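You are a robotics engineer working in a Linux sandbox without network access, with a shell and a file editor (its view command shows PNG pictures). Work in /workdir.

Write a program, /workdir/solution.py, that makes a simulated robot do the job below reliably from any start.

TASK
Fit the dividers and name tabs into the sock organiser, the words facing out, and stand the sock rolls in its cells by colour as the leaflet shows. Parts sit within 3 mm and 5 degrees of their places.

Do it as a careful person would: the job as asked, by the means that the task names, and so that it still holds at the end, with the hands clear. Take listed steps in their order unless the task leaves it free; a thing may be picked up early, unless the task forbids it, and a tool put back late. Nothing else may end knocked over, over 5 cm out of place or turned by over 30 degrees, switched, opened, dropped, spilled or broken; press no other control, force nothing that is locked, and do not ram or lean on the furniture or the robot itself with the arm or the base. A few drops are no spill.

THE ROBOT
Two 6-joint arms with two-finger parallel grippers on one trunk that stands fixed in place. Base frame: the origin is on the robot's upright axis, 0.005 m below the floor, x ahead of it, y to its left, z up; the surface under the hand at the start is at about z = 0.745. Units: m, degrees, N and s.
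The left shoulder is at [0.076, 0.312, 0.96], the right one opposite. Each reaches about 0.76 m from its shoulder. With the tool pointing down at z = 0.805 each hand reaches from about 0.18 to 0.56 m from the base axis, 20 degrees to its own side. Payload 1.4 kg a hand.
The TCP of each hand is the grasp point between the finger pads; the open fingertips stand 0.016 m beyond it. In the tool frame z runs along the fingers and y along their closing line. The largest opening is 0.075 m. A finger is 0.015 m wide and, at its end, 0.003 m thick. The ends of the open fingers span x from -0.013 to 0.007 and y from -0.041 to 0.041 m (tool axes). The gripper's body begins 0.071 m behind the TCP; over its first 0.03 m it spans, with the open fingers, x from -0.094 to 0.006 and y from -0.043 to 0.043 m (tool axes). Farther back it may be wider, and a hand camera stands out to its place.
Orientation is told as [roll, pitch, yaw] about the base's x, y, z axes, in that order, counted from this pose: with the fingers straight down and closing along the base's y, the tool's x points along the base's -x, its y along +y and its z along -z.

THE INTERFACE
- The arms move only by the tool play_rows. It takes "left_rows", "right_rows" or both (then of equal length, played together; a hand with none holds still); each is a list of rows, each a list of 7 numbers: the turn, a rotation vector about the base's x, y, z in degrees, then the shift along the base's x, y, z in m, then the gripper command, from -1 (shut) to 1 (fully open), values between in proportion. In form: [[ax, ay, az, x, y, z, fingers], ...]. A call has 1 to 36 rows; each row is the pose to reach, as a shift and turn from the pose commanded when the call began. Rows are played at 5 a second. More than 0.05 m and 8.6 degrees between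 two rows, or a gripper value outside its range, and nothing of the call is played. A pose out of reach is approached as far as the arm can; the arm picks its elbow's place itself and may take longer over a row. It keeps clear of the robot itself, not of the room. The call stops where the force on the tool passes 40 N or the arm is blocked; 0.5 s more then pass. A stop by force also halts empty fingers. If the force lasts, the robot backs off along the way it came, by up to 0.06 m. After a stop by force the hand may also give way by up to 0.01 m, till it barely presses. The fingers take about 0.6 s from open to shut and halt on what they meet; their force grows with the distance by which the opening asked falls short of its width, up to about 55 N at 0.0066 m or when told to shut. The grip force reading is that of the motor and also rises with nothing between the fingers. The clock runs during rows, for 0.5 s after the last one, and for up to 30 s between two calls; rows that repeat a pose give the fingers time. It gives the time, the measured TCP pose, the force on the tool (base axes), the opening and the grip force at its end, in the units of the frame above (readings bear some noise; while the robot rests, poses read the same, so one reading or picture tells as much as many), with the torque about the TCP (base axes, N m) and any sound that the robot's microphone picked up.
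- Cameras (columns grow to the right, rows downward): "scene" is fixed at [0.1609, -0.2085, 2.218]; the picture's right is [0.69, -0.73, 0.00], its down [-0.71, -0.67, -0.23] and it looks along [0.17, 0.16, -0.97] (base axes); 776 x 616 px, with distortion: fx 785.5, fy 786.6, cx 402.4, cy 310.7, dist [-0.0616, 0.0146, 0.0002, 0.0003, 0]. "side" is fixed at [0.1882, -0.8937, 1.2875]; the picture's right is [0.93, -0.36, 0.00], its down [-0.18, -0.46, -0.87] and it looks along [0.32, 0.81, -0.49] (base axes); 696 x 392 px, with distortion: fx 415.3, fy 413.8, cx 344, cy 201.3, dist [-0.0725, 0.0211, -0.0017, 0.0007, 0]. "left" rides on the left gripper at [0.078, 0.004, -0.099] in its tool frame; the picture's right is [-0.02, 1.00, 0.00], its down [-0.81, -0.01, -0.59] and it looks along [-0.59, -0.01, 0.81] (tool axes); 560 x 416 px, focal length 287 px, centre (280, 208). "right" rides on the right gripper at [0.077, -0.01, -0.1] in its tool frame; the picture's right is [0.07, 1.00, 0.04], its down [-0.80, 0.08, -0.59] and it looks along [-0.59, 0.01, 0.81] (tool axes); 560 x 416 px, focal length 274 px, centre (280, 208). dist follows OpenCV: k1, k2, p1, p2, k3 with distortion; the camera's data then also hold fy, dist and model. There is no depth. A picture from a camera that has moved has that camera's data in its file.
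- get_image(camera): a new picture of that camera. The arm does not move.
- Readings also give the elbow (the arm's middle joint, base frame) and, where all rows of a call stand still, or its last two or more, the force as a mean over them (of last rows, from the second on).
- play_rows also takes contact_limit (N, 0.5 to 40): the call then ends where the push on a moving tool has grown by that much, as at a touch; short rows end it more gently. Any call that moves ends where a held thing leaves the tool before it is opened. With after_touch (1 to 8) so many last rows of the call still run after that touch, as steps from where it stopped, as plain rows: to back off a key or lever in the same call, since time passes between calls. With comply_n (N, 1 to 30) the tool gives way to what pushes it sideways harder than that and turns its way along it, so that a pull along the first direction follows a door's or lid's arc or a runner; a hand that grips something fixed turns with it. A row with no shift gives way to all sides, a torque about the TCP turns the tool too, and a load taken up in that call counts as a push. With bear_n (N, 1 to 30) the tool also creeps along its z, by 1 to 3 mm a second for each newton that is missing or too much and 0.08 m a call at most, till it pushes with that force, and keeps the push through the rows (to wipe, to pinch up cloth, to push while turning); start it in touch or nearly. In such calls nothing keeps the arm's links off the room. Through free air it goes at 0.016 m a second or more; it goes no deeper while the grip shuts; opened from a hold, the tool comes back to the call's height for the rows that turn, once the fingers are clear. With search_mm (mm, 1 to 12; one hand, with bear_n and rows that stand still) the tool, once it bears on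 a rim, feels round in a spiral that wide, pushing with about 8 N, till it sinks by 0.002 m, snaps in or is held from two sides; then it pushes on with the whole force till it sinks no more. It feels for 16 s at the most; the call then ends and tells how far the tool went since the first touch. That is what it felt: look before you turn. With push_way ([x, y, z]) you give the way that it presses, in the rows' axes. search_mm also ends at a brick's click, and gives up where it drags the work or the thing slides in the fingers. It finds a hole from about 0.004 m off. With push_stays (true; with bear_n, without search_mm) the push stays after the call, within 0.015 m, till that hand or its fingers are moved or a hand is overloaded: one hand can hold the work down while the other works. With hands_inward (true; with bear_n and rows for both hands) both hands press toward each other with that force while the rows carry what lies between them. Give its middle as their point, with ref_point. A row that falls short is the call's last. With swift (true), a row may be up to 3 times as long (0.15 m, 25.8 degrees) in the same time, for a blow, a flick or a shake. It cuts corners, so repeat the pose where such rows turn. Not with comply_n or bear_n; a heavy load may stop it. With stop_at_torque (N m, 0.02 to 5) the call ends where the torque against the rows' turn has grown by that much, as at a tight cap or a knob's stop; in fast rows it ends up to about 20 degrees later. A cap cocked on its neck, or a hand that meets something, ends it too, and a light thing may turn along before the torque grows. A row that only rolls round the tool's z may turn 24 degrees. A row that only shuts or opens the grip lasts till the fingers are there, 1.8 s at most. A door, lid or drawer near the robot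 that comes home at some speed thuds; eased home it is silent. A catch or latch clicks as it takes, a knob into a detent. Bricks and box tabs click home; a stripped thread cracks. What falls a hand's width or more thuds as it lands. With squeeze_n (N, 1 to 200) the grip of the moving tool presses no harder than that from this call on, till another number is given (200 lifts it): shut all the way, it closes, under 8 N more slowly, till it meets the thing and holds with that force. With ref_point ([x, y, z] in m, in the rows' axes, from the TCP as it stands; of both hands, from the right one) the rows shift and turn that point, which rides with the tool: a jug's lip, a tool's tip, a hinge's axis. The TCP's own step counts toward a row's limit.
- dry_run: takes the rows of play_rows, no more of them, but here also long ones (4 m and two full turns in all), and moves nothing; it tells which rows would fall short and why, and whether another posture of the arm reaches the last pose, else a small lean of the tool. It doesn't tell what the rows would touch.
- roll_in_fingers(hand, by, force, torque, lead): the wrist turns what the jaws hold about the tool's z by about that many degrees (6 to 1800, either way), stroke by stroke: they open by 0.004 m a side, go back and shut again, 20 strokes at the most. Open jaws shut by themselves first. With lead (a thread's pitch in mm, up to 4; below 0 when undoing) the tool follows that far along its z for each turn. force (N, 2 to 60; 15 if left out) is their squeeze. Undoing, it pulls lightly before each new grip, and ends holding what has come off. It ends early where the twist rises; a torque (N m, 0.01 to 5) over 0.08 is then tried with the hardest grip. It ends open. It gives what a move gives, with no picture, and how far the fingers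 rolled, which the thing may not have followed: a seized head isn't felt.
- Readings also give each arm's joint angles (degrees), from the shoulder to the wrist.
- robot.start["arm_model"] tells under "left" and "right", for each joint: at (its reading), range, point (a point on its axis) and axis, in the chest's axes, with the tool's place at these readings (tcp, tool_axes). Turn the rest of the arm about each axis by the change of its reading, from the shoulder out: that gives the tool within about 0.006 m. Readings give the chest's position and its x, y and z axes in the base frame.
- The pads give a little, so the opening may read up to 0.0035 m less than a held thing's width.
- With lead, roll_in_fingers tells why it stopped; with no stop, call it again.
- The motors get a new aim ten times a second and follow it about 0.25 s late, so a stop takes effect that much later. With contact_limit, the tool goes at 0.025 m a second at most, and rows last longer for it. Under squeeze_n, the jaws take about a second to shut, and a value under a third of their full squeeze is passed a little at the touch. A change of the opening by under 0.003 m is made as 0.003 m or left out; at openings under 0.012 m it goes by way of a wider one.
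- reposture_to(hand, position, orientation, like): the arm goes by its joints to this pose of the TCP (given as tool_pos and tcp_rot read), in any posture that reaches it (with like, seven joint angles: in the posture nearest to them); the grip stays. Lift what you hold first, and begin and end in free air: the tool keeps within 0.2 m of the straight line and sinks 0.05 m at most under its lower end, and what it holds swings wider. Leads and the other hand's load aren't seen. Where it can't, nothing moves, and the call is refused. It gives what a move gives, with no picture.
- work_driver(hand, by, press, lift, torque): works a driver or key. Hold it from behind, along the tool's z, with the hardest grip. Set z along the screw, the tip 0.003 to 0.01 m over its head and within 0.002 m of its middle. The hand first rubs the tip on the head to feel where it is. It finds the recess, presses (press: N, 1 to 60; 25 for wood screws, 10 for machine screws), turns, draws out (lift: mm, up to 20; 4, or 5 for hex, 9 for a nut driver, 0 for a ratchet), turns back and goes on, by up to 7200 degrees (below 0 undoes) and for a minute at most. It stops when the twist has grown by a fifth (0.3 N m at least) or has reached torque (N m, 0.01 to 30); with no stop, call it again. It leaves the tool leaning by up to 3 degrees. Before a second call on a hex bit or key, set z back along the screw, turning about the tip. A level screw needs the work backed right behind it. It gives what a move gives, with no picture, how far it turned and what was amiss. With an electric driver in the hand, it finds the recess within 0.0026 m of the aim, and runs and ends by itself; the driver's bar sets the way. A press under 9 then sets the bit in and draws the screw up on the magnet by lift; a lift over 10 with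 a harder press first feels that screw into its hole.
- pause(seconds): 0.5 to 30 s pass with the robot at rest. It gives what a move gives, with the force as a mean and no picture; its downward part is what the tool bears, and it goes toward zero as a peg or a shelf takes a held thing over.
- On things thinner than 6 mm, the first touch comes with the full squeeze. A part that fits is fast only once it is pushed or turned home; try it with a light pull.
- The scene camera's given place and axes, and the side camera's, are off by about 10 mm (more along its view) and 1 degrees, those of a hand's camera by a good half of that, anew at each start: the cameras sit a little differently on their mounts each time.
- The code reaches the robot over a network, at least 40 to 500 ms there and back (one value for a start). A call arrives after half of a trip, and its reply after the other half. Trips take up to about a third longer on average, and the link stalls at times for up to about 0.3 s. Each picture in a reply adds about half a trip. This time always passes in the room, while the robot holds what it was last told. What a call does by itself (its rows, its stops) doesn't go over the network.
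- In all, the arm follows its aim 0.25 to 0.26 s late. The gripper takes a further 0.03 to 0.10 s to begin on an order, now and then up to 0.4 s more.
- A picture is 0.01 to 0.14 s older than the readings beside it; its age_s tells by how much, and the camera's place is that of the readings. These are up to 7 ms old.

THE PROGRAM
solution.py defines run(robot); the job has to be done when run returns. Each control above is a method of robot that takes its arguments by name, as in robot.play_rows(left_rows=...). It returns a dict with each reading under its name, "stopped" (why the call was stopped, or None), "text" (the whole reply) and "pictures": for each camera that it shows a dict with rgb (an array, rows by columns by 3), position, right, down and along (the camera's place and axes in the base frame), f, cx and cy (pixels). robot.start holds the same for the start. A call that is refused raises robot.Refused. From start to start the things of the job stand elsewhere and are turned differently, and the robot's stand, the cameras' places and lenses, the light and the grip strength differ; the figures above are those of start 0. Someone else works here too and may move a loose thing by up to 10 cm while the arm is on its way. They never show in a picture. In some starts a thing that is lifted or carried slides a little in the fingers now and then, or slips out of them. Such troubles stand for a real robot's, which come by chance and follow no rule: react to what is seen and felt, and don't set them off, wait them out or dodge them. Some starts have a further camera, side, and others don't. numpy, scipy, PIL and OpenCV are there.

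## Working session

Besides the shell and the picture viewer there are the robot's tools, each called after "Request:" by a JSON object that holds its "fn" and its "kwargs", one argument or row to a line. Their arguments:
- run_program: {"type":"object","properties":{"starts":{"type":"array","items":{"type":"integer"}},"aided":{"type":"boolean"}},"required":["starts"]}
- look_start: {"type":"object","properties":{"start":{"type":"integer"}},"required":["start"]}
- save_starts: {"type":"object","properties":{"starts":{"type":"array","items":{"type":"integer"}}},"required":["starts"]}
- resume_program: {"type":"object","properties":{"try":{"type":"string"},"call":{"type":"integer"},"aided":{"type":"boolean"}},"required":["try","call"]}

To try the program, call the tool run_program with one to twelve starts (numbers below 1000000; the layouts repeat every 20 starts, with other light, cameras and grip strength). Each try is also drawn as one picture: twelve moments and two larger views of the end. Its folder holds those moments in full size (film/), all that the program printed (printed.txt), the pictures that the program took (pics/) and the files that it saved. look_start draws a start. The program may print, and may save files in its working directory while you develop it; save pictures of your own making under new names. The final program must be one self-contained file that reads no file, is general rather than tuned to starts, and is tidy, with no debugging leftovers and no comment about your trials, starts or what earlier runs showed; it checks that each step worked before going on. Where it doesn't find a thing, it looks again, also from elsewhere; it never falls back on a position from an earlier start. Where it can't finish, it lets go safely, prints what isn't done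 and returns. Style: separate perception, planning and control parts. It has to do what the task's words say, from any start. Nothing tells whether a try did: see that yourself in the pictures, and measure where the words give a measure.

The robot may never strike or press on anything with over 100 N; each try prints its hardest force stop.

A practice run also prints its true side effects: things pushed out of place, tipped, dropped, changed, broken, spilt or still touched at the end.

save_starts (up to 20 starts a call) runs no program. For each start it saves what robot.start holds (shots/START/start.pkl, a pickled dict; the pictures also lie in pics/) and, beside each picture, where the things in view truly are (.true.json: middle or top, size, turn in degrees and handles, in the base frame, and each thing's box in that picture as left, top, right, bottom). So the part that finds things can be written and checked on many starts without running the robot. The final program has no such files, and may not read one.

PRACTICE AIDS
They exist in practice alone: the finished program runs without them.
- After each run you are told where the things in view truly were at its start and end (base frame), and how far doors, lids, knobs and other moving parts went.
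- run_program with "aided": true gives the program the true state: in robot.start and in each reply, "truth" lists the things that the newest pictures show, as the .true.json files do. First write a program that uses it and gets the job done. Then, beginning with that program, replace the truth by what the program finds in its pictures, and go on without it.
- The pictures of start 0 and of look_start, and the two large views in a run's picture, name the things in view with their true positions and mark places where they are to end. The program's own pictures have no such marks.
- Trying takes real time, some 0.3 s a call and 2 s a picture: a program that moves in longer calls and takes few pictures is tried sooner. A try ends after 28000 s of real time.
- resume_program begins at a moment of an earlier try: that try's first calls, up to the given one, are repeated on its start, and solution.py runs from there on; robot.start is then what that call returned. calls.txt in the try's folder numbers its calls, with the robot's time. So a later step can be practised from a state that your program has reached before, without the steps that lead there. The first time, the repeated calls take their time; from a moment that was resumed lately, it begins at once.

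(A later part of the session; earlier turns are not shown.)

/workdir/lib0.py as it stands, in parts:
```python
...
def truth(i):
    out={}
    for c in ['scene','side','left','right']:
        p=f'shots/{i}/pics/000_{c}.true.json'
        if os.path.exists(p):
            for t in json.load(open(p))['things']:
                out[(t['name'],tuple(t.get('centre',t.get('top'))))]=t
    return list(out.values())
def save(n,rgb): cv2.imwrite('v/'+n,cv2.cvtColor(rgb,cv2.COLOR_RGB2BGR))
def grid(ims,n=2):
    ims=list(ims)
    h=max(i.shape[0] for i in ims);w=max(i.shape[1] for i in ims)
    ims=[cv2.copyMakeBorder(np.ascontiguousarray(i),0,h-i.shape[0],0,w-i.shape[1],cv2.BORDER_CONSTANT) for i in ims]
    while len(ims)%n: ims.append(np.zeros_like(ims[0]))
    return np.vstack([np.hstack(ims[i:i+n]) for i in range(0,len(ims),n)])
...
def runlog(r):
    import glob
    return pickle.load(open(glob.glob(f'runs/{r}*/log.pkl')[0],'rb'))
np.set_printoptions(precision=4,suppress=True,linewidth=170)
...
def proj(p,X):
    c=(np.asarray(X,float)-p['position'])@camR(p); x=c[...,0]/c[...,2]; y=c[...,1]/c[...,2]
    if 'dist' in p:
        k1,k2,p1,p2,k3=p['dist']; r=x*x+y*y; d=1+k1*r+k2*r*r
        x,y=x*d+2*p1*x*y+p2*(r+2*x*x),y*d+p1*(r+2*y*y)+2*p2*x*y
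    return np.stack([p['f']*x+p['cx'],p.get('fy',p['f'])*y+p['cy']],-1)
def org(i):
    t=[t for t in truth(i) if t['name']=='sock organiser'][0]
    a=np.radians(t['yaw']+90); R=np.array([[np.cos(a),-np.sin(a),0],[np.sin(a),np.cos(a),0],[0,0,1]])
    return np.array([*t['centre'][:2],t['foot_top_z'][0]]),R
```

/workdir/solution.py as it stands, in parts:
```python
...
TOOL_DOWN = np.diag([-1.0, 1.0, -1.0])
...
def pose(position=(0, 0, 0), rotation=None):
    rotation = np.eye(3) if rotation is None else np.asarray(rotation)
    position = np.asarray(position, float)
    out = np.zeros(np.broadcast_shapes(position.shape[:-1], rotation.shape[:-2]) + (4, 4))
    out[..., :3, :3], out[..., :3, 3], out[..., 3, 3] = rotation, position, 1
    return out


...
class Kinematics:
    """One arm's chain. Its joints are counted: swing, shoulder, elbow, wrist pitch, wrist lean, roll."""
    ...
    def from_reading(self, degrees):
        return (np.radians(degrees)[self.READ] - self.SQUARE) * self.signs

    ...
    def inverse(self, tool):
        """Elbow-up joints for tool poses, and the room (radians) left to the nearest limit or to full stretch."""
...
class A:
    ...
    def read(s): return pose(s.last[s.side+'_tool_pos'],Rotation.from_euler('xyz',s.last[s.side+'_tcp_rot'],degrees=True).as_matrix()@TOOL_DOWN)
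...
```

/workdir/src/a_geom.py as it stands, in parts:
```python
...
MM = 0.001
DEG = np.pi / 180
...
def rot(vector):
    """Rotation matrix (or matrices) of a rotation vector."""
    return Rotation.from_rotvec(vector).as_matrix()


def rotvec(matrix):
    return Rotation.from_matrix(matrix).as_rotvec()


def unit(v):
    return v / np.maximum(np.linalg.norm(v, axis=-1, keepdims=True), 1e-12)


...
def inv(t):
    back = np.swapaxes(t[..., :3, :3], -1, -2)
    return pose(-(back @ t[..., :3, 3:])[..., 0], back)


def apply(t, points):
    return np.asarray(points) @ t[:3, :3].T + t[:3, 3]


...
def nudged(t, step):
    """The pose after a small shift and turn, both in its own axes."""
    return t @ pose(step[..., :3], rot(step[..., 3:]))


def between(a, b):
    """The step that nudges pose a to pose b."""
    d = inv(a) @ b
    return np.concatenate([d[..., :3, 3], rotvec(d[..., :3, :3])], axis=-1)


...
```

```bash
cd /workdir; df -h . | tail -1; cat > t1.py <<'E'
from lib0 import *
from solution import *
L=runlog('004_start4')
K={s:Kinematics(L[0][3],s) for s in('left','right')}
prev=None
for k,s,c,r in L[1:]:
    if k!='move' or s!='right': continue
    qc=K[s].inverse(c)[0];T=pose(r[s+'_tool_pos'],Rotation.from_euler('xyz',r[s+'_tcp_rot'],degrees=True).as_matrix()@TOOL_DOWN)
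    q=K[s].from_reading(r[s+'_joint angles'])
    if prev is not None: print(r['t'],np.degrees(qc-prev).round(1),np.degrees(q-qc).round(2),((T-c)[:3,3]*1e3).round(1),r[s+'_force'],r[s+'_width'])
    prev=qc
ims=[]
for r in ('004_start4','004_start7'):
    ims+=[p['rgb'] for k,s,p,_ in runlog(r) if k=='pic' and s=='side'][1:]
save('a.png',grid(ims,2))
E
python3 t1.py | head -36
```

```text
/dev/vda        252G  1.8G   80G   3% /
137.4 [103.4  33.1 -47.3   3.3  -4.5 -63. ] [-0.32 -0.92  1.51 -0.6   0.26  0.36] [-0.1 -3.2  0.6] [1.8, 0.6, 1.2] 0.075
142.3 [-16.2 -18.8  50.  -48.4  31.9 114.3] [ 0.35  0.5  -0.38  0.38 -0.55 -0.23] [-0.6  0.8 -2.6] [1.5, 0.9, -0.7] 0.075
147.4 [  16.4   14.   -20.4   21.8  -24.2 -129.3] [-0.06 -0.12  0.15 -0.35  0.1   0.13] [0.7 0.5 0.7] [-1.5, -2.2, -1.2] 0.0379
151.1 [ -6.3 -32.2  45.2 -35.6  11.8 -31.4] [ 0.14  0.48 -0.52  0.47 -0.1   0.37] [ 0.   1.  -1.7] [1.6, 1.6, 0.7] 0.0
154.6 [ 29.3  48.3 -70.8  62.4 -51.5  -5.3] [-0.06 -0.44  0.57 -0.7   0.17  0.35] [0.1 0.7 0.9] [0.3, -3.0, -0.5] 0.0743
155.9 [-0.2  0.1 -0.2 -0.  -0.   0.2] [ 0.11 -0.56  0.79 -0.67  0.18  0.23] [-0.8  0.5  1. ] [-0.7, -2.2, -0.9] 0.0743
156.8 [-0.2  0.1 -0.2 -0.  -0.   0.2] [ 0.08 -0.28  0.41 -0.44  0.19  0.02] [-1.1  1.2  1. ] [-1.5, -3.5, -1.4] 0.0743
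157.8 [-0.2  0.1 -0.2 -0.  -0.   0.2] [ 0.15 -0.1  -0.17  0.08  0.21  0.01] [-0.9  1.6  1.4] [-1.7, -6.3, -0.5] 0.0743
158.7 [-0.2  0.1 -0.2 -0.  -0.   0.2] [ 0.12 -0.23  0.06 -0.    0.22 -0.1 ] [-1.3  1.   1.8] [-1.3, -1.6, -1.0] 0.0743
159.7 [ 0.2 -0.1  0.2  0.   0.  -0.2] [ 0.05 -0.1  -0.37  0.08  0.21  0.11] [-0.   1.9  2.8] [1.8, 8.4, 0.6] 0.0743
160.6 [ 0.2 -0.1  0.2  0.   0.  -0.2] [-0.02  0.02 -0.69  0.16  0.19  0.22] [0.5 1.9 2.3] [0.4, 1.3, 1.3] 0.0743
161.6 [ 0.2 -0.1  0.2  0.   0.  -0.2] [-0.09  0.14 -0.41  0.13  0.18  0.23] [ 0.3  0.7 -0. ] [0.2, 1.2, 0.5] 0.0743
162.6 [ 0.2 -0.1  0.2  0.   0.  -0.2] [-0.16  0.26 -0.03  0.    0.17  0.35] [ 0.7 -0.9 -1.7] [1.1, 3.2, 0.6] 0.0743
163.5 [ 0.1  0.5 -0.9  0.5  0.  -0.1] [-0.22 -0.24  0.68 -0.35  0.16  0.42] [ 0.9 -2.2 -1.3] [0.1, -1.5, -0.7] 0.0743
164.4 [ 0.1  0.5 -0.9  0.5  0.  -0.1] [-0.28 -0.45  0.51 -0.32  0.16  0.4 ] [ 1.2 -1.1  1.7] [-2.7, -11.9, -1.4] 0.0743
165.5 [ 0.1  0.5 -1.   0.5  0.  -0.1] [-0.24 -0.38  0.27 -0.29  0.15  0.37] [ 1.1 -0.4  1.5] [-2.0, -11.5, -1.6] 0.0743
166.4 [ 0.1  0.5 -1.   0.5  0.  -0.1] [-0.2  -0.51  0.65 -0.48  0.15  0.35] [ 1.3 -0.7  1.4] [-0.9, -3.8, 0.0] 0.0743
167.4 [-0.1 -0.5  1.  -0.5 -0.   0.1] [-0.14 -0.08  0.07 -0.19  0.15  0.27] [1.  0.1 0.2] [0.6, 1.5, -0.6] 0.0743
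168.4 [-0.1 -0.5  1.  -0.5 -0.   0.1] [-0.08  0.35 -0.29  0.08  0.16  0.2 ] [ 0.2  0.3 -1.8] [3.3, 11.3, 0.0] 0.0743
169.4 [-0.1 -0.5  0.9 -0.5 -0.   0.1] [-0.12  0.66 -0.32  0.15  0.16  0.12] [ 0.4 -0.3 -3.6] [0.6, 2.2, 0.3] 0.0743
170.3 [-0.1 -0.5  0.9 -0.5 -0.   0.1] [-0.16  0.66 -0.53  0.2   0.17  0.15] [ 0.8 -0.  -3.5] [2.1, 6.0, -0.1] 0.0743
171.3 [ 0.  -0.  -0.3  0.3  0.   0. ] [-0.16  0.77 -0.21 -0.03  0.17  0.15] [ 0.8 -0.5 -5.3] [0.8, 1.1, -0.4] 0.0743
172.2 [ 0.  -0.  -0.3  0.3  0.   0. ] [-0.16  0.38  0.12 -0.36  0.17  0.15] [ 0.7 -0.1 -4. ] [0.6, 2.7, -0.7] 0.0743
173.2 [ 0.  -0.  -0.3  0.3  0.   0. ] [-0.16  0.38  0.44 -0.5   0.17  0.15] [ 0.4 -0.6 -5.4] [0.1, 0.4, -0.9] 0.0743
174.2 [ 0.  -0.  -0.3  0.3  0.   0. ] [-0.16  0.09  0.58 -0.53  0.17  0.15] [ 0.6 -0.4 -3.6] [1.4, 1.6, 0.1] 0.0743
175.1 [ 0.   0.   0.3 -0.3  0.   0. ] [-0.16  0.18  0.14 -0.3   0.17  0.15] [ 0.6 -0.3 -2.4] [0.6, -1.2, -0.6] 0.0743
176.0 [ 0.   0.   0.3 -0.3  0.   0. ] [-0.16  0.18 -0.18  0.04  0.17  0.15] [ 0.6 -0.1 -0.8] [-0.2, -0.8, 0.2] 0.0743
177.0 [ 0.   0.   0.3 -0.3  0.   0. ] [-0.06  0.07 -0.41  0.17  0.17  0.15] [0.3 0.4 0.7] [0.8, 4.4, 0.6] 0.0743
177.9 [ 0.   0.   0.3 -0.3  0.   0. ] [-0.06  0.16 -0.43  0.3   0.17  0.15] [0.4 0.1 0.8] [0.8, 2.1, 0.3] 0.0743
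183.7 [ -1.  -24.8  40.  -43.4  17.  163.3] [ 0.02  0.41 -0.24  0.48 -0.06 -0.24] [-0.5 -0.6 -2.1] [-0.2, 1.2, 0.4] 0.0743
190.8 [ -29.4   -3.6   -8.2   19.8   26.3 -165.2] [ 0.17  0.46 -0.18  0.2  -0.46  0.36] [-0.4 -0.2 -3.2] [-0.6, -0.2, -0.8] 0.0374
196.1 [ -6.1  -5.9  10.4 -10.3  15.  134.9] [ 0.2   0.31 -0.23  0.26 -0.24 -0.23] [-0.8  0.4 -1.1] [0.8, 0.3, 0.1] 0.0
198.6 [ 17.8  21.1 -32.5  13.9 -21.1 -34.5] [ 0.02 -0.23 -0.04  0.06  0.17  0.14] [-0.2  0.4  1.6] [-2.2, -2.6, -0.1] 0.075
203.6 [-21.3 -12.   25.4 -14.9  18.1 -63.7] [ 0.15  0.37 -0.23  0.32 -0.14  0.31] [-0.6  0.2 -2.3] [1.9, 1.0, 0.4] 0.075
208.6 [  1.5  19.9 -34.7  25.   -3.  113.7] [-0.07 -0.11  0.01 -0.11  0.06 -0.25] [0.4 0.2 1.1] [2.5, -0.1, 1.1] 0.0379
211.1 [ 20.9 -20.   29.9 -13.7 -19.1 -11.5] [ 0.01  0.56 -0.18  0.16  0.19  0.37] [-0.1  0.3 -2.6] [2.1, 2.2, 0.3] 0.0
```

View /workdir/v/a.png

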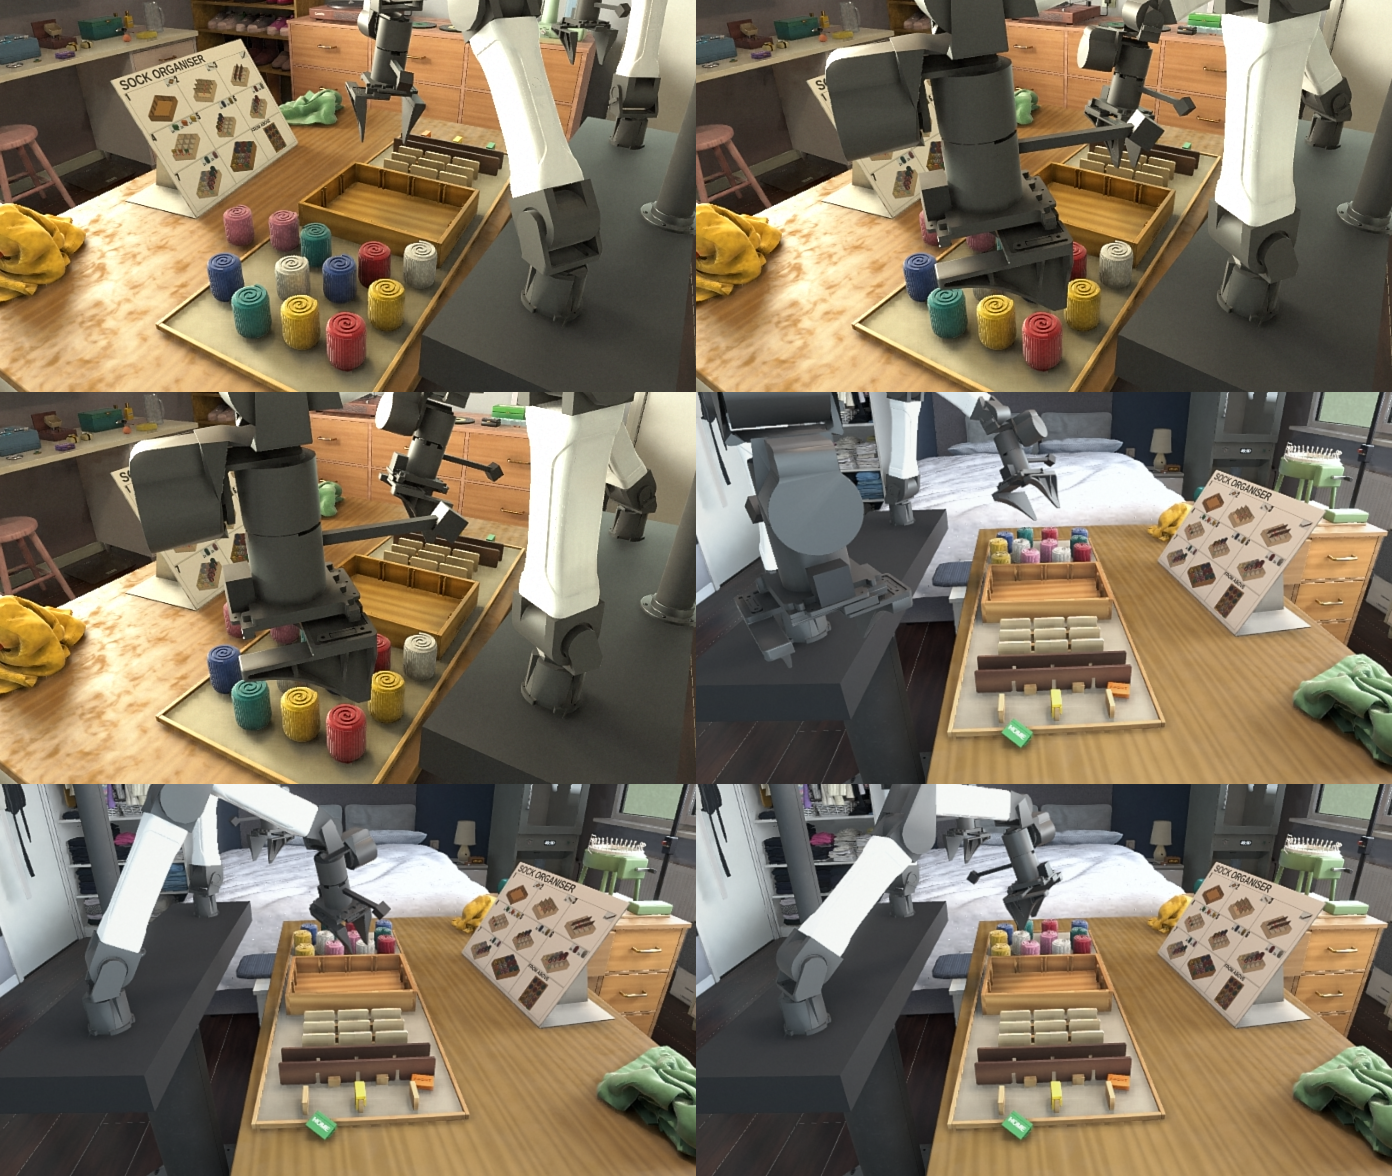

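```bash
cd /workdir; cat > src/c_shape.py <<'E'
def block(xs, ys, zs):
    """Corners of a box, from its bounds in millimetres."""
    return np.array(list(itertools.product(xs, ys, zs)), float) * MM


def prism(outline, axis, bounds):
    """Corners of a flat outline drawn out along an axis, from millimetres."""
    return np.array([np.insert(np.array(p, float), axis, b) for p in outline for b in bounds]) * MM


def lathe(profile, sides=24):
    """Corners of a body turned about z, from (radius, height) pairs in millimetres."""
    angles = np.arange(sides) * 2 * np.pi / sides
    return np.array([(r * np.cos(a), r * np.sin(a), z) for r, z in profile for a in angles]) * MM


class Shape:
    """A rigid body made of convex pieces, with points sampled along its sharp edges."""

    SPACING = 1.0 * MM

    def __init__(self, pieces, smooth=False):
        self.pieces, self.smooth = pieces, smooth
        hulls = [ConvexHull(p) for p in pieces]
        self.planes = [np.unique(h.equations.round(6), axis=0) for h in hulls]
        self.bounds = np.array([(p.min(axis=0), p.max(axis=0)) for p in pieces])
        self.corners = np.concatenate(pieces)
        self.lines = [] if smooth else [line for h in hulls for line in self._creases(h)]
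        if self.lines:
            self._sample_edges()

    @staticmethod
    def _creases(hull):
        for i, neighbours in enumerate(hull.neighbors):
            for j in neighbours:
                if j > i and hull.equations[i, :3] @ hull.equations[j, :3] < 0.95:
                    yield hull.points[np.intersect1d(hull.simplices[i], hull.simplices[j])]

    def _sample_edges(self):
        points, tangents, owners = [], [], []
        for k, (a, b) in enumerate(self.lines):
            n = int(np.linalg.norm(b - a) / self.SPACING)
            if n >= 4:
                points.append(a + np.linspace(0, 1, n + 1)[1:-1, None] * (b - a))
                tangents.append(np.tile(unit(b - a), (n - 1, 1)))
                owners.append(np.full(n - 1, k))
        points, tangents, owners = map(np.concatenate, (points, tangents, owners))
        u = unit(np.cross(tangents, (0.37, 0.59, 0.72)))
        v = np.cross(tangents, u)
        around = np.array([self.distance(points + 0.15 * MM * (np.cos(a) * u + np.sin(a) * v), MM) < 0
                           for a in np.arange(16) * np.pi / 8 + 0.1]).sum(axis=0)
        sharp = (around != 8) & (around != 16)
        self.points, self.tangents, self.owners = points[sharp], tangents[sharp], owners[sharp]
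        self.ranks = np.arange(len(self.points)) * 0.618034 % 1

    def distance(self, points, limit):
        """How far points lie outside the body (negative inside), told up to a limit."""
        out = np.full(len(points), limit)
        near = np.flatnonzero(np.all((points > self.bounds[:, 0].min(axis=0) - limit)
                                     & (points < self.bounds[:, 1].max(axis=0) + limit), axis=1))
        close = points[near]
        for planes, (low, high) in zip(self.planes, self.bounds) if len(near) else ():
            hit = near[np.all((close > low - limit) & (close < high + limit), axis=1)]
            if len(hit):
                out[hit] = np.minimum(out[hit], (points[hit] @ planes[:, :3].T + planes[:, 3]).max(axis=1))
        return out

    def hides(self, eye, points):
        """Which points the body hides from an eye."""
        rays = points - eye
        reach = 1 - 0.6 * MM / np.linalg.norm(rays, axis=1)
        hidden = np.zeros(len(points), bool)
        for planes in self.planes:
            rate = planes[:, :3] @ rays.T
            rate[rate == 0] = 1e-12
            at = -(planes[:, :3] @ eye + planes[:, 3] + 0.02 * MM)[:, None] / rate
            enter = np.where(rate < 0, at, 0).max(axis=0)
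            hidden |= enter < np.minimum(np.where(rate > 0, at, 1).min(axis=0), reach)
        return hidden


@dataclass(eq=False)
class Thing:
    kind: str
    shape: Shape
    pose: np.ndarray
    colour: str = ""

    def __str__(self):
        return f"{self.colour} {self.kind}".strip()


E
cat > src/e_fit.py <<'E'
class View:
    """One picture, with its camera's lens and pose and the parts of the robot that may stand in its way."""

    DIRECTIONS = 12

    def __init__(self, picture):
        self.rgb = np.ascontiguousarray(picture["rgb"], dtype=np.uint8)
        self.size = np.array(self.rgb.shape[1::-1])
        self.focal = np.array([picture["f"], picture.get("fy", picture["f"])], float)
        self.centre = np.array([picture["cx"], picture["cy"]]) - 0.5
        self.dist = np.array(picture.get("dist", np.zeros(5)), float)
        axes = np.array([picture["right"], picture["down"], picture["along"]]).T
        self.told = pose(picture["position"], rot(rotvec(axes)))
        self.pose = self.told
        self.blocked = np.zeros(self.rgb.shape[:2], np.uint8)
        self.tones = cv2.GaussianBlur(np.sqrt(self.rgb.astype(np.float32) + 20) * 24, (0, 0), 0.7)
        steps = np.linalg.norm(self.tones[::3, 2:] - self.tones[::3, :-2], axis=2) / 2
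        self.grain = max(float(np.median(steps)), 0.6)
        self._edge_maps = None

    def pixels(self, local):
        """Picture places of points given in the camera's axes."""
        depth = np.maximum(local[..., 2], 0.01)
        x, y = local[..., 0] / depth, local[..., 1] / depth
        if self.dist.any():
            k1, k2, p1, p2, k3 = self.dist
            r = np.minimum(x * x + y * y, 2.0)
            scale = 1 + r * (k1 + r * (k2 + r * k3))
            x, y = (x * scale + 2 * p1 * x * y + p2 * (r + 2 * x * x),
                    y * scale + 2 * p2 * x * y + p1 * (r + 2 * y * y))
        return np.stack([x, y], axis=-1) * self.focal + self.centre

    def project(self, points):
        return self.pixels(apply(inv(self.pose), points))

    def onto(self, pixels, height):
        """Where the rays through pixels meet a level plane."""
        lens = np.array([[self.focal[0], 0, self.centre[0]], [0, self.focal[1], self.centre[1]], [0, 0, 1]])
        flat = cv2.undistortPoints(np.array(pixels, float).reshape(-1, 1, 2), lens, self.dist)[:, 0]
        rays = np.c_[flat, np.ones(len(flat))] @ self.pose[:3, :3].T
        return self.pose[:3, 3] + rays * ((height - self.pose[2, 3]) / np.minimum(rays[:, 2], -1e-3))[:, None]

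    def shows(self, pixels, border=3):
        inside = np.all((pixels >= border) & (pixels <= self.size - 1 - border), axis=-1)
        at = np.clip(np.rint(pixels), 0, self.size - 1).astype(int)
        return inside & (self.blocked[at[..., 1], at[..., 0]] == 0)

    def sample(self, image, pixels):
        flat = pixels.reshape(len(pixels), -1, 2).astype(np.float32)
        values = cv2.remap(image, flat, None, cv2.INTER_LINEAR, borderMode=cv2.BORDER_REPLICATE)
        return values.reshape(pixels.shape[:-1] + image.shape[2:])

    def silhouette(self, things, grow=0):
        mask = np.zeros(self.rgb.shape[:2], np.uint8)
        for thing in things:
            for piece in thing.shape.pieces:
                local = apply(inv(self.pose) @ thing.pose, piece)
                if local[:, 2].max() > 0.02:
                    corners = np.rint(np.clip(self.pixels(local), -4000, 4000) * 8).astype(np.int32)
                    cv2.fillConvexPoly(mask, cv2.convexHull(corners), 1, shift=3)
        return cv2.dilate(mask, disc(grow)) if grow else mask

    def edge_maps(self):
        """For each direction of a normal, every pixel's distance to the nearest such edge."""
        if self._edge_maps is None:
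            smooth = cv2.GaussianBlur(self.tones, (0, 0), 0.7)
            gx, gy = (cv2.Sobel(smooth, cv2.CV_32F, *order) / 8 for order in ((1, 0), (0, 1)))
            xx, xy, yy = (gx * gx).sum(axis=2), (gx * gy).sum(axis=2), (gy * gy).sum(axis=2)
            angle, strength = np.arctan2(2 * xy, xx - yy) / 2, np.sqrt(xx + yy) / self.grain * 50
            edges = cv2.Canny((strength * np.cos(angle)).astype(np.int16), (strength * np.sin(angle)).astype(np.int16),
                              90, 170, L2gradient=True) > 0
            bins = np.rint(angle / np.pi * self.DIRECTIONS * 2).astype(int)
            self._edge_maps = np.array([
                cv2.distanceTransform((~edges | ((bins - 2 * k + 2) % (2 * self.DIRECTIONS) > 4)).astype(np.uint8),
                                      cv2.DIST_L2, 3) for k in range(self.DIRECTIONS)])
        return self._edge_maps


def disc(radius):
    return cv2.getStructuringElement(cv2.MORPH_ELLIPSE, (2 * radius + 1, 2 * radius + 1))


def outline_points(view, thing, spacing):
    """Points and tangents along the outline of a smooth thing, in its own axes."""
    corners = thing.shape.corners
    flat = view.project(apply(thing.pose, corners))
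    ring = cv2.convexHull(flat.astype(np.float32), returnPoints=False)[:, 0]
    ring = np.append(ring, ring[0])
    run = np.r_[0, np.cumsum(np.linalg.norm(np.diff(flat[ring], axis=0), axis=1))]
    at = np.linspace(0, run[-1], int(np.clip(run[-1] / spacing, 8, 400)), endpoint=False)
    points = np.stack([np.interp(at, run, corners[ring, k]) for k in range(3)], axis=1)
    return points, unit(np.diff(corners[ring], axis=0))[np.searchsorted(run, at, side="right") - 1]


class Sighting:
    """The edges of one thing that one view should show, and the picture's edges found beside them."""

    def __init__(self, view, thing, others, spacing=3.0):
        self.view, self.thing = view, thing
        shape = thing.shape
        self.points, self.tangents = outline_points(view, thing, spacing) if shape.smooth else (shape.points, shape.tangents)
        local, pixels, along = self.seen_from(inv(view.pose) @ thing.pose)
        keep = view.shows(pixels) & (local[:, 2] > 0.03)
        if not shape.smooth:
            keep &= shape.ranks < np.linalg.norm(along, axis=1) / spacing
        index = np.flatnonzero(keep)
        for other in dict.fromkeys([thing, *others]):
            if len(index) and not (other is thing and shape.smooth):
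                extent = view.project(apply(other.pose, other.shape.corners))
                behind = np.all((pixels[index] > extent.min(axis=0) - 2) & (pixels[index] < extent.max(axis=0) + 2), axis=1)
                if behind.any():
                    back = inv(other.pose)
                    behind[behind] = other.shape.hides(apply(back, view.pose[:3, 3]),
                                                       apply(back @ thing.pose, self.points[index[behind]]))
                    index = index[~behind]
        self.index, self.points, self.tangents = index, self.points[index], self.tangents[index]

    def __len__(self):
        return len(self.points)

    def seen_from(self, relative, every=1):
        """Camera points, pixels and the edges' run in the picture, for one or many poses of the thing in the camera."""
        turn = np.swapaxes(relative[..., :3, :3], -1, -2)
        local = self.points[::every] @ turn + relative[..., None, :3, 3]
        pixels = self.view.pixels(local)
        return local, pixels, self.view.pixels(local + self.tangents[::every] @ turn * Shape.SPACING) - pixels

    def agreement(self, relative, blur, most=160):
        """How well (0 to 1) the edges lie on like edges of the picture, for each of many poses."""
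        _, pixels, along = self.seen_from(relative, len(self) // most + 1)
        bins = np.rint(np.arctan2(along[..., 0], -along[..., 1]) / np.pi * View.DIRECTIONS).astype(int) % View.DIRECTIONS
        at = np.clip(np.rint(pixels), 0, self.view.size - 1).astype(int)
        near = 1 / (1 + (self.view.edge_maps()[bins, at[..., 1], at[..., 0]] / blur) ** 2)
        return np.where(self.view.shows(pixels), near, 0.3).mean(axis=-1)

    def measure(self, radius):
        """Finds the strongest steps of colour across each edge point."""
        view = self.view
        _, self.origins, along = self.seen_from(inv(view.pose) @ self.thing.pose)
        along = unit(along)
        self.normals = along[:, ::-1] * (1, -1)
        offsets = np.arange(-radius - 1.5, radius + 1.6, 0.5)
        line = self.origins[:, None] + offsets[:, None] * self.normals[:, None]
        profile = sum(view.sample(view.tones, line + k * along[:, None]) for k in (-1.3, 0, 1.3)) / 3
        step = np.linalg.norm(profile[:, 3:] - profile[:, :-3], axis=2) / 1.5 / view.grain
        before, here, after = step[:, :-2], step[:, 1:-1], step[:, 2:]
        peaks = np.where((here >= before) & (here > after) & (here > 1.6), here, 0)
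        places = offsets[2:-3] + 0.25 + 0.25 * (before - after) / np.minimum(before - 2 * here + after, -1e-6)
        best = np.argsort(-peaks, axis=1)[:, :3]
        self.offsets = np.take_along_axis(places, best, axis=1)
        strength = np.take_along_axis(peaks, best, axis=1)
        self.quality = strength ** 2 / (strength ** 2 + 16)

    def residuals(self, spread):
        """Pixel misses, their weights, and how they change with the camera's pose and with the thing's."""
        relative = inv(self.view.pose) @ self.thing.pose
        local = apply(relative, self.points)
        misses = ((self.view.pixels(local) - self.origins) * self.normals).sum(axis=1)[:, None] - self.offsets
        weights = self.quality / (1 + (misses / spread) ** 2) ** 2
        pick = np.arange(len(self)), weights.argmax(axis=1)
        across = self.normals * self.view.focal / local[:, 2:]
        pull = np.c_[across, -(across * local[:, :2]).sum(axis=1) / local[:, 2]]
        own = pull @ relative[:3, :3]
        return misses[pick], weights[pick], -np.c_[pull, np.cross(local, pull)], np.c_[own, np.cross(self.points, own)]


def spread(x, y, z, about_x, about_y, about_z):
    """A pose's covariance in its own axes, from deviations in millimetres and degrees."""
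    return np.diag(np.square([x * MM, y * MM, z * MM, about_x * DEG, about_y * DEG, about_z * DEG]))


@dataclass
class Fit:
    covariance: dict
    matches: dict

    def support(self, subject=None):
        """The share of the expected edge points that were found, and their number."""
        weights = np.concatenate([[0.0]] + [w for pair, w in self.matches.items() if subject is None or subject in pair])
        return weights.mean(), weights.sum()


def refine(priors, pairs, scenery, radii=(4, 2, 1.5), spacing=3.0):
    """Moves the views and things in priors ({subject: (mean pose, covariance)}) till the edges of the pairs fit."""
    slots = {subject: slice(6 * k, 6 * k + 6) for k, subject in enumerate(priors)}
    size = 6 * len(slots)
    for radius in radii:
        sightings = [s for s in (Sighting(view, thing, scenery, spacing) for view, thing in pairs) if len(s)]
        for s in sightings:
            s.measure(radius)
        for width in np.array([1, 0.8, 0.6, 0.5, 0.5]) * radius + 0.25:
            normal, slope, matches = np.zeros((size, size)), np.zeros(size), {}
            for subject, (mean, covariance) in priors.items():
                weight = np.linalg.inv(covariance)
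                normal[slots[subject], slots[subject]] = weight
                slope[slots[subject]] = weight @ between(mean, subject.pose)
            for s in sightings:
                misses, weights, *changes = s.residuals(width)
                matches[s.view, s.thing] = weights
                jacobian = np.zeros((len(s), size))
                for subject, change in zip((s.view, s.thing), changes):
                    if subject in slots:
                        jacobian[:, slots[subject]] = change
                weighted = jacobian.T * weights / width ** 2
                normal += weighted @ jacobian
                slope += weighted @ misses
            step = -np.linalg.solve(normal, slope)
            for subject, slot in slots.items():
                subject.pose = nudged(subject.pose, step[slot])
    covariance = np.linalg.inv(normal)
    return Fit({subject: covariance[slot, slot] for subject, slot in slots.items()}, matches)


def search(subject, guesses, jitter, sightings, blurs, keep=4):
    """The few best of many guessed poses of a view or thing, improved by shaking them ever less."""
    rng = np.random.default_rng(len(guesses))
    root = np.linalg.cholesky(jitter)
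    sightings = [s for s in sightings if len(s)]
    total = sum(map(len, sightings))

    def score(poses, blur):
        return sum((len(s) * s.agreement(inv(poses) @ s.thing.pose if s.view is subject else inv(s.view.pose) @ poses,
                                         blur, 1 + 200 * len(s) // total) for s in sightings), np.zeros(poses.shape[:-2]))

    scores = np.concatenate([score(guesses[k:k + 1000], blurs[0]) for k in range(0, len(guesses), 1000)])
    best = guesses[np.argsort(-scores)[:10 * keep]]
    for blur, count in zip(blurs, np.geomspace(8 * keep, keep, len(blurs)).round().astype(int)):
        for _ in range(2):
            steps = rng.normal(size=(len(best), 24, 6)) @ root.T * blur / blurs[0]
            steps[:, 0] = 0
            brood = nudged(best[:, None], steps)
            scores = score(brood, blur)
            best = brood[np.arange(len(best)), scores.argmax(axis=1)]
        best = best[np.argsort(-scores.max(axis=1))[:count]]
    return best


E
cat > t2.py <<'E'
from lib0 import *
ims=[]
for i in (4,7):
    p=[p for k,s,p,_ in runlog(f'004_start{i}') if k=='pic' and s=='scene'][0];o,R=org(i)
    X,Y=np.meshgrid(np.arange(0.2,-0.2,-0.0006),np.arange(0.46,-0.46,-0.0006),indexing='ij')
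    uv=proj(p,np.stack([X,Y,0*X+0.005],-1)@R.T+o).astype(np.float32)
    ims.append(cv2.remap(p['rgb'],uv[...,0],uv[...,1],cv2.INTER_CUBIC))
save('a.png',ims[0])
for i in range(20):
    o,R=org(i);print(i,[(((np.array(t['centre'])-o)@R)*1e3).round().astype(int)[:2].tolist() for t in truth(i) if 'div' in t['name'] or ('tab' in t['name'] and t['tilt']==0)])
E
python3 t2.py
```

```text
0 [[2, -182], [0, -207], [0, -249], [-5, -308], [-1, -333]]
1 [[2, -165], [21, -187], [2, -249], [2, -291], [3, -333], [3, -389], [88, -389]]
2 [[-1, -144], [0, -207], [-10, -249], [0, -291], [-3, -314]]
3 [[-1, -183], [2, -207], [-4, -231], [3, -290], [3, -332], [3, -389], [88, -389]]
4 [[0, -166], [0, -207], [0, -249], [0, -291], [0, -333], [0, -390], [84, -390], [-85, -390]]
5 [[0, -165], [1, -207], [0, -249], [0, -292], [0, -333]]
6 [[-1, -165], [-1, -207], [-2, -249], [-2, -291], [-2, -333], [83, -391]]
7 [[0, -165], [-1, -207], [-1, -249], [-1, -291], [-1, -333], [-1, -390]]
8 [[1, -166], [2, -207], [2, -249], [1, -291], [2, -334]]
9 [[16, -149], [0, -207], [0, -249], [1, -308], [-1, -332], [84, -390]]
10 [[4, -150], [0, -207], [1, -249], [1, -292], [1, -333]]
11 [[-1, -165], [-1, -207], [-13, -265], [-1, -291], [-2, -333], [83, -390]]
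12 [[2, -165], [2, -207], [3, -249], [3, -291], [2, -316], [89, -389]]
13 [[-9, -179], [-14, -225], [1, -249], [2, -291], [2, -333]]
14 [[3, -147], [0, -206], [6, -232], [0, -291], [5, -316]]
15 [[-1, -165], [-5, -226], [-2, -249], [-2, -291], [-2, -333], [83, -390]]
16 [[0, -164], [0, -206], [1, -248], [0, -290], [1, -332], [-84, -390]]
17 [[-6, -181], [1, -207], [1, -249], [1, -291], [2, -333], [2, -390]]
18 [[0, -165], [1, -207], [0, -249], [0, -291], [0, -333]]
19 [[7, -147], [-2, -207], [-3, -249], [4, -309], [-3, -333], [-3, -390]]
```

View /workdir/v/a.png

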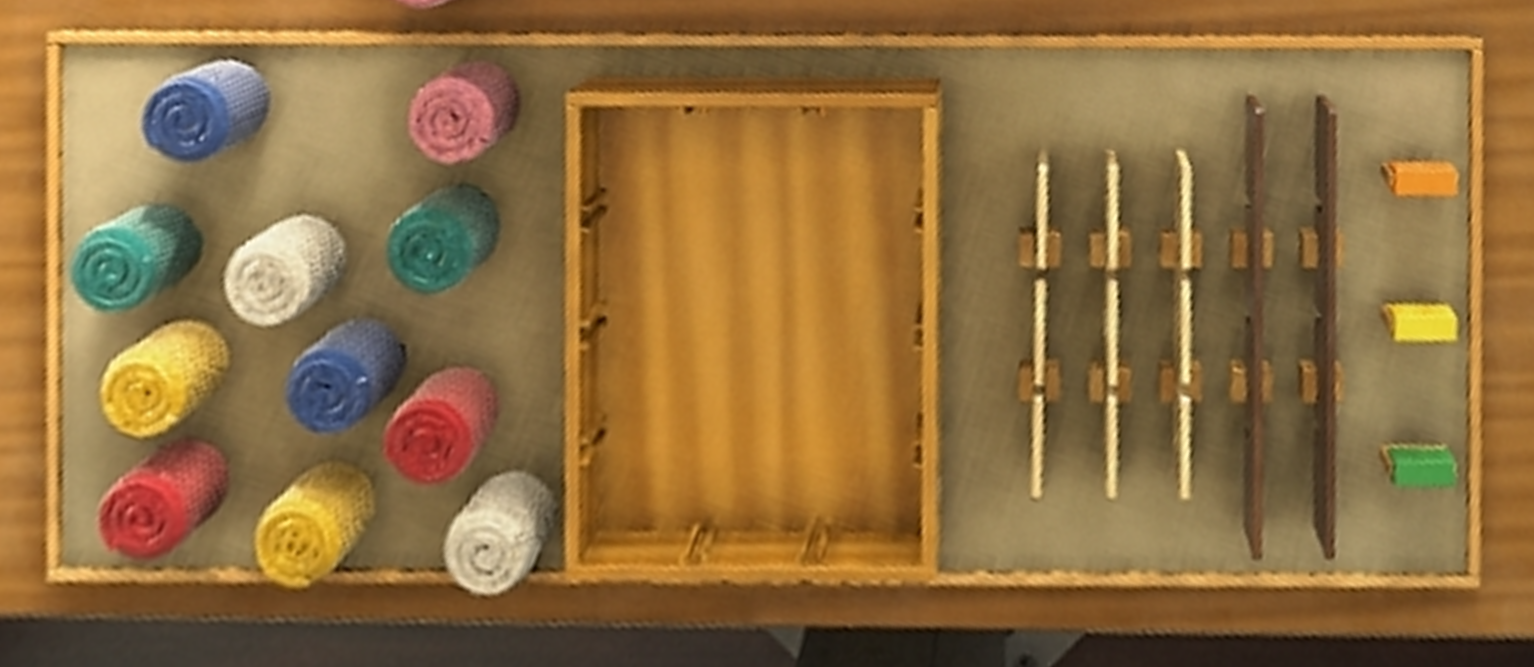

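```bash
cd /workdir; cat > build.py <<'E'
import glob,sys
src=''.join(open(f).read() for f in sorted(glob.glob('src/*.py')))
open('sol.py','w').write(src)
if len(sys.argv)>1:
    open('solution.py','w').write(src+''.join('\n\n'+open(f).read() for f in sys.argv[1:] if f!='final'))
E
python3 build.py; cat >> lib0.py <<'E'
def rd(r,s):
    from scipy.spatial.transform import Rotation
    T=np.eye(4);T[:3,3]=r[s+'_tool_pos'];T[:3,:3]=Rotation.from_euler('xyz',r[s+'_tcp_rot'],degrees=True).as_matrix()@np.diag([-1.,1,-1]);return T
E
cat > t3.py <<'E'
from lib0 import *
from sol import *
# project the picture onto the finger's inner plane (tool frame), 0.25 mm per px
ims=[];full=[]
for i,s in ((4,'left'),(7,'right'),(11,'left'),(1,'right')):
    P=[(p,r) for k,c,p,r in runlog(f'004_start{i}/') if k=='pic' and c==s]
    p,r=P[1];v=View(p);v.pose=inv(rd(r,s))@v.pose;print(v.pose[:3,3],p['f'],[(inv(rd(r,s))@View(p).pose)[:3,3] for p,r in P[2:4]])
    for sg in(-1,1):
        Zz,Xx=np.meshgrid(np.arange(-80,25,.2),np.arange(-60,20,.2),indexing='ij')
        im=v.sample(v.rgb,v.project(np.stack([Xx,0*Xx+sg*r[s+'_width']*500,Zz],-1)*MM))
        im=np.clip((im/255.)**.6*255,0,255).astype(np.uint8)
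        im[::50,::5]=(255,0,0);im[::5,::50]=(255,0,0);im[400,:]=(0,255,0);im[:,300]=(0,255,0)
        ims.append(im)
    if i==7: full=[(255*(P[k][0]['rgb']/255.)**.6).astype(np.uint8) for k in(1,2,3)]
save('a.png',grid(ims,4));save('b.png',grid(full,3))
E
sed -i "s#runs/{r}\*/log.pkl#runs/{r}*log.pkl' if r.endswith('/') else f'runs/{r}*/log.pkl#" lib0.py; python3 t3.py
```

```text
[ 0.0878  0.0112 -0.1037] 270.7 [array([ 0.0874,  0.0117, -0.1034]), array([ 0.0876,  0.0114, -0.1035])]
[ 0.0826 -0.01   -0.1017] 277.7 [array([ 0.0825, -0.0103, -0.1021]), array([ 0.0823, -0.0102, -0.1023])]
[ 0.0861  0.0043 -0.1037] 252.9 [array([ 0.0855,  0.0042, -0.1039]), array([ 0.086 ,  0.0041, -0.1038])]
[ 0.0792 -0.0138 -0.0998] 299.7 [array([ 0.0792, -0.0139, -0.0997]), array([ 0.0789, -0.014 , -0.0993])]
```

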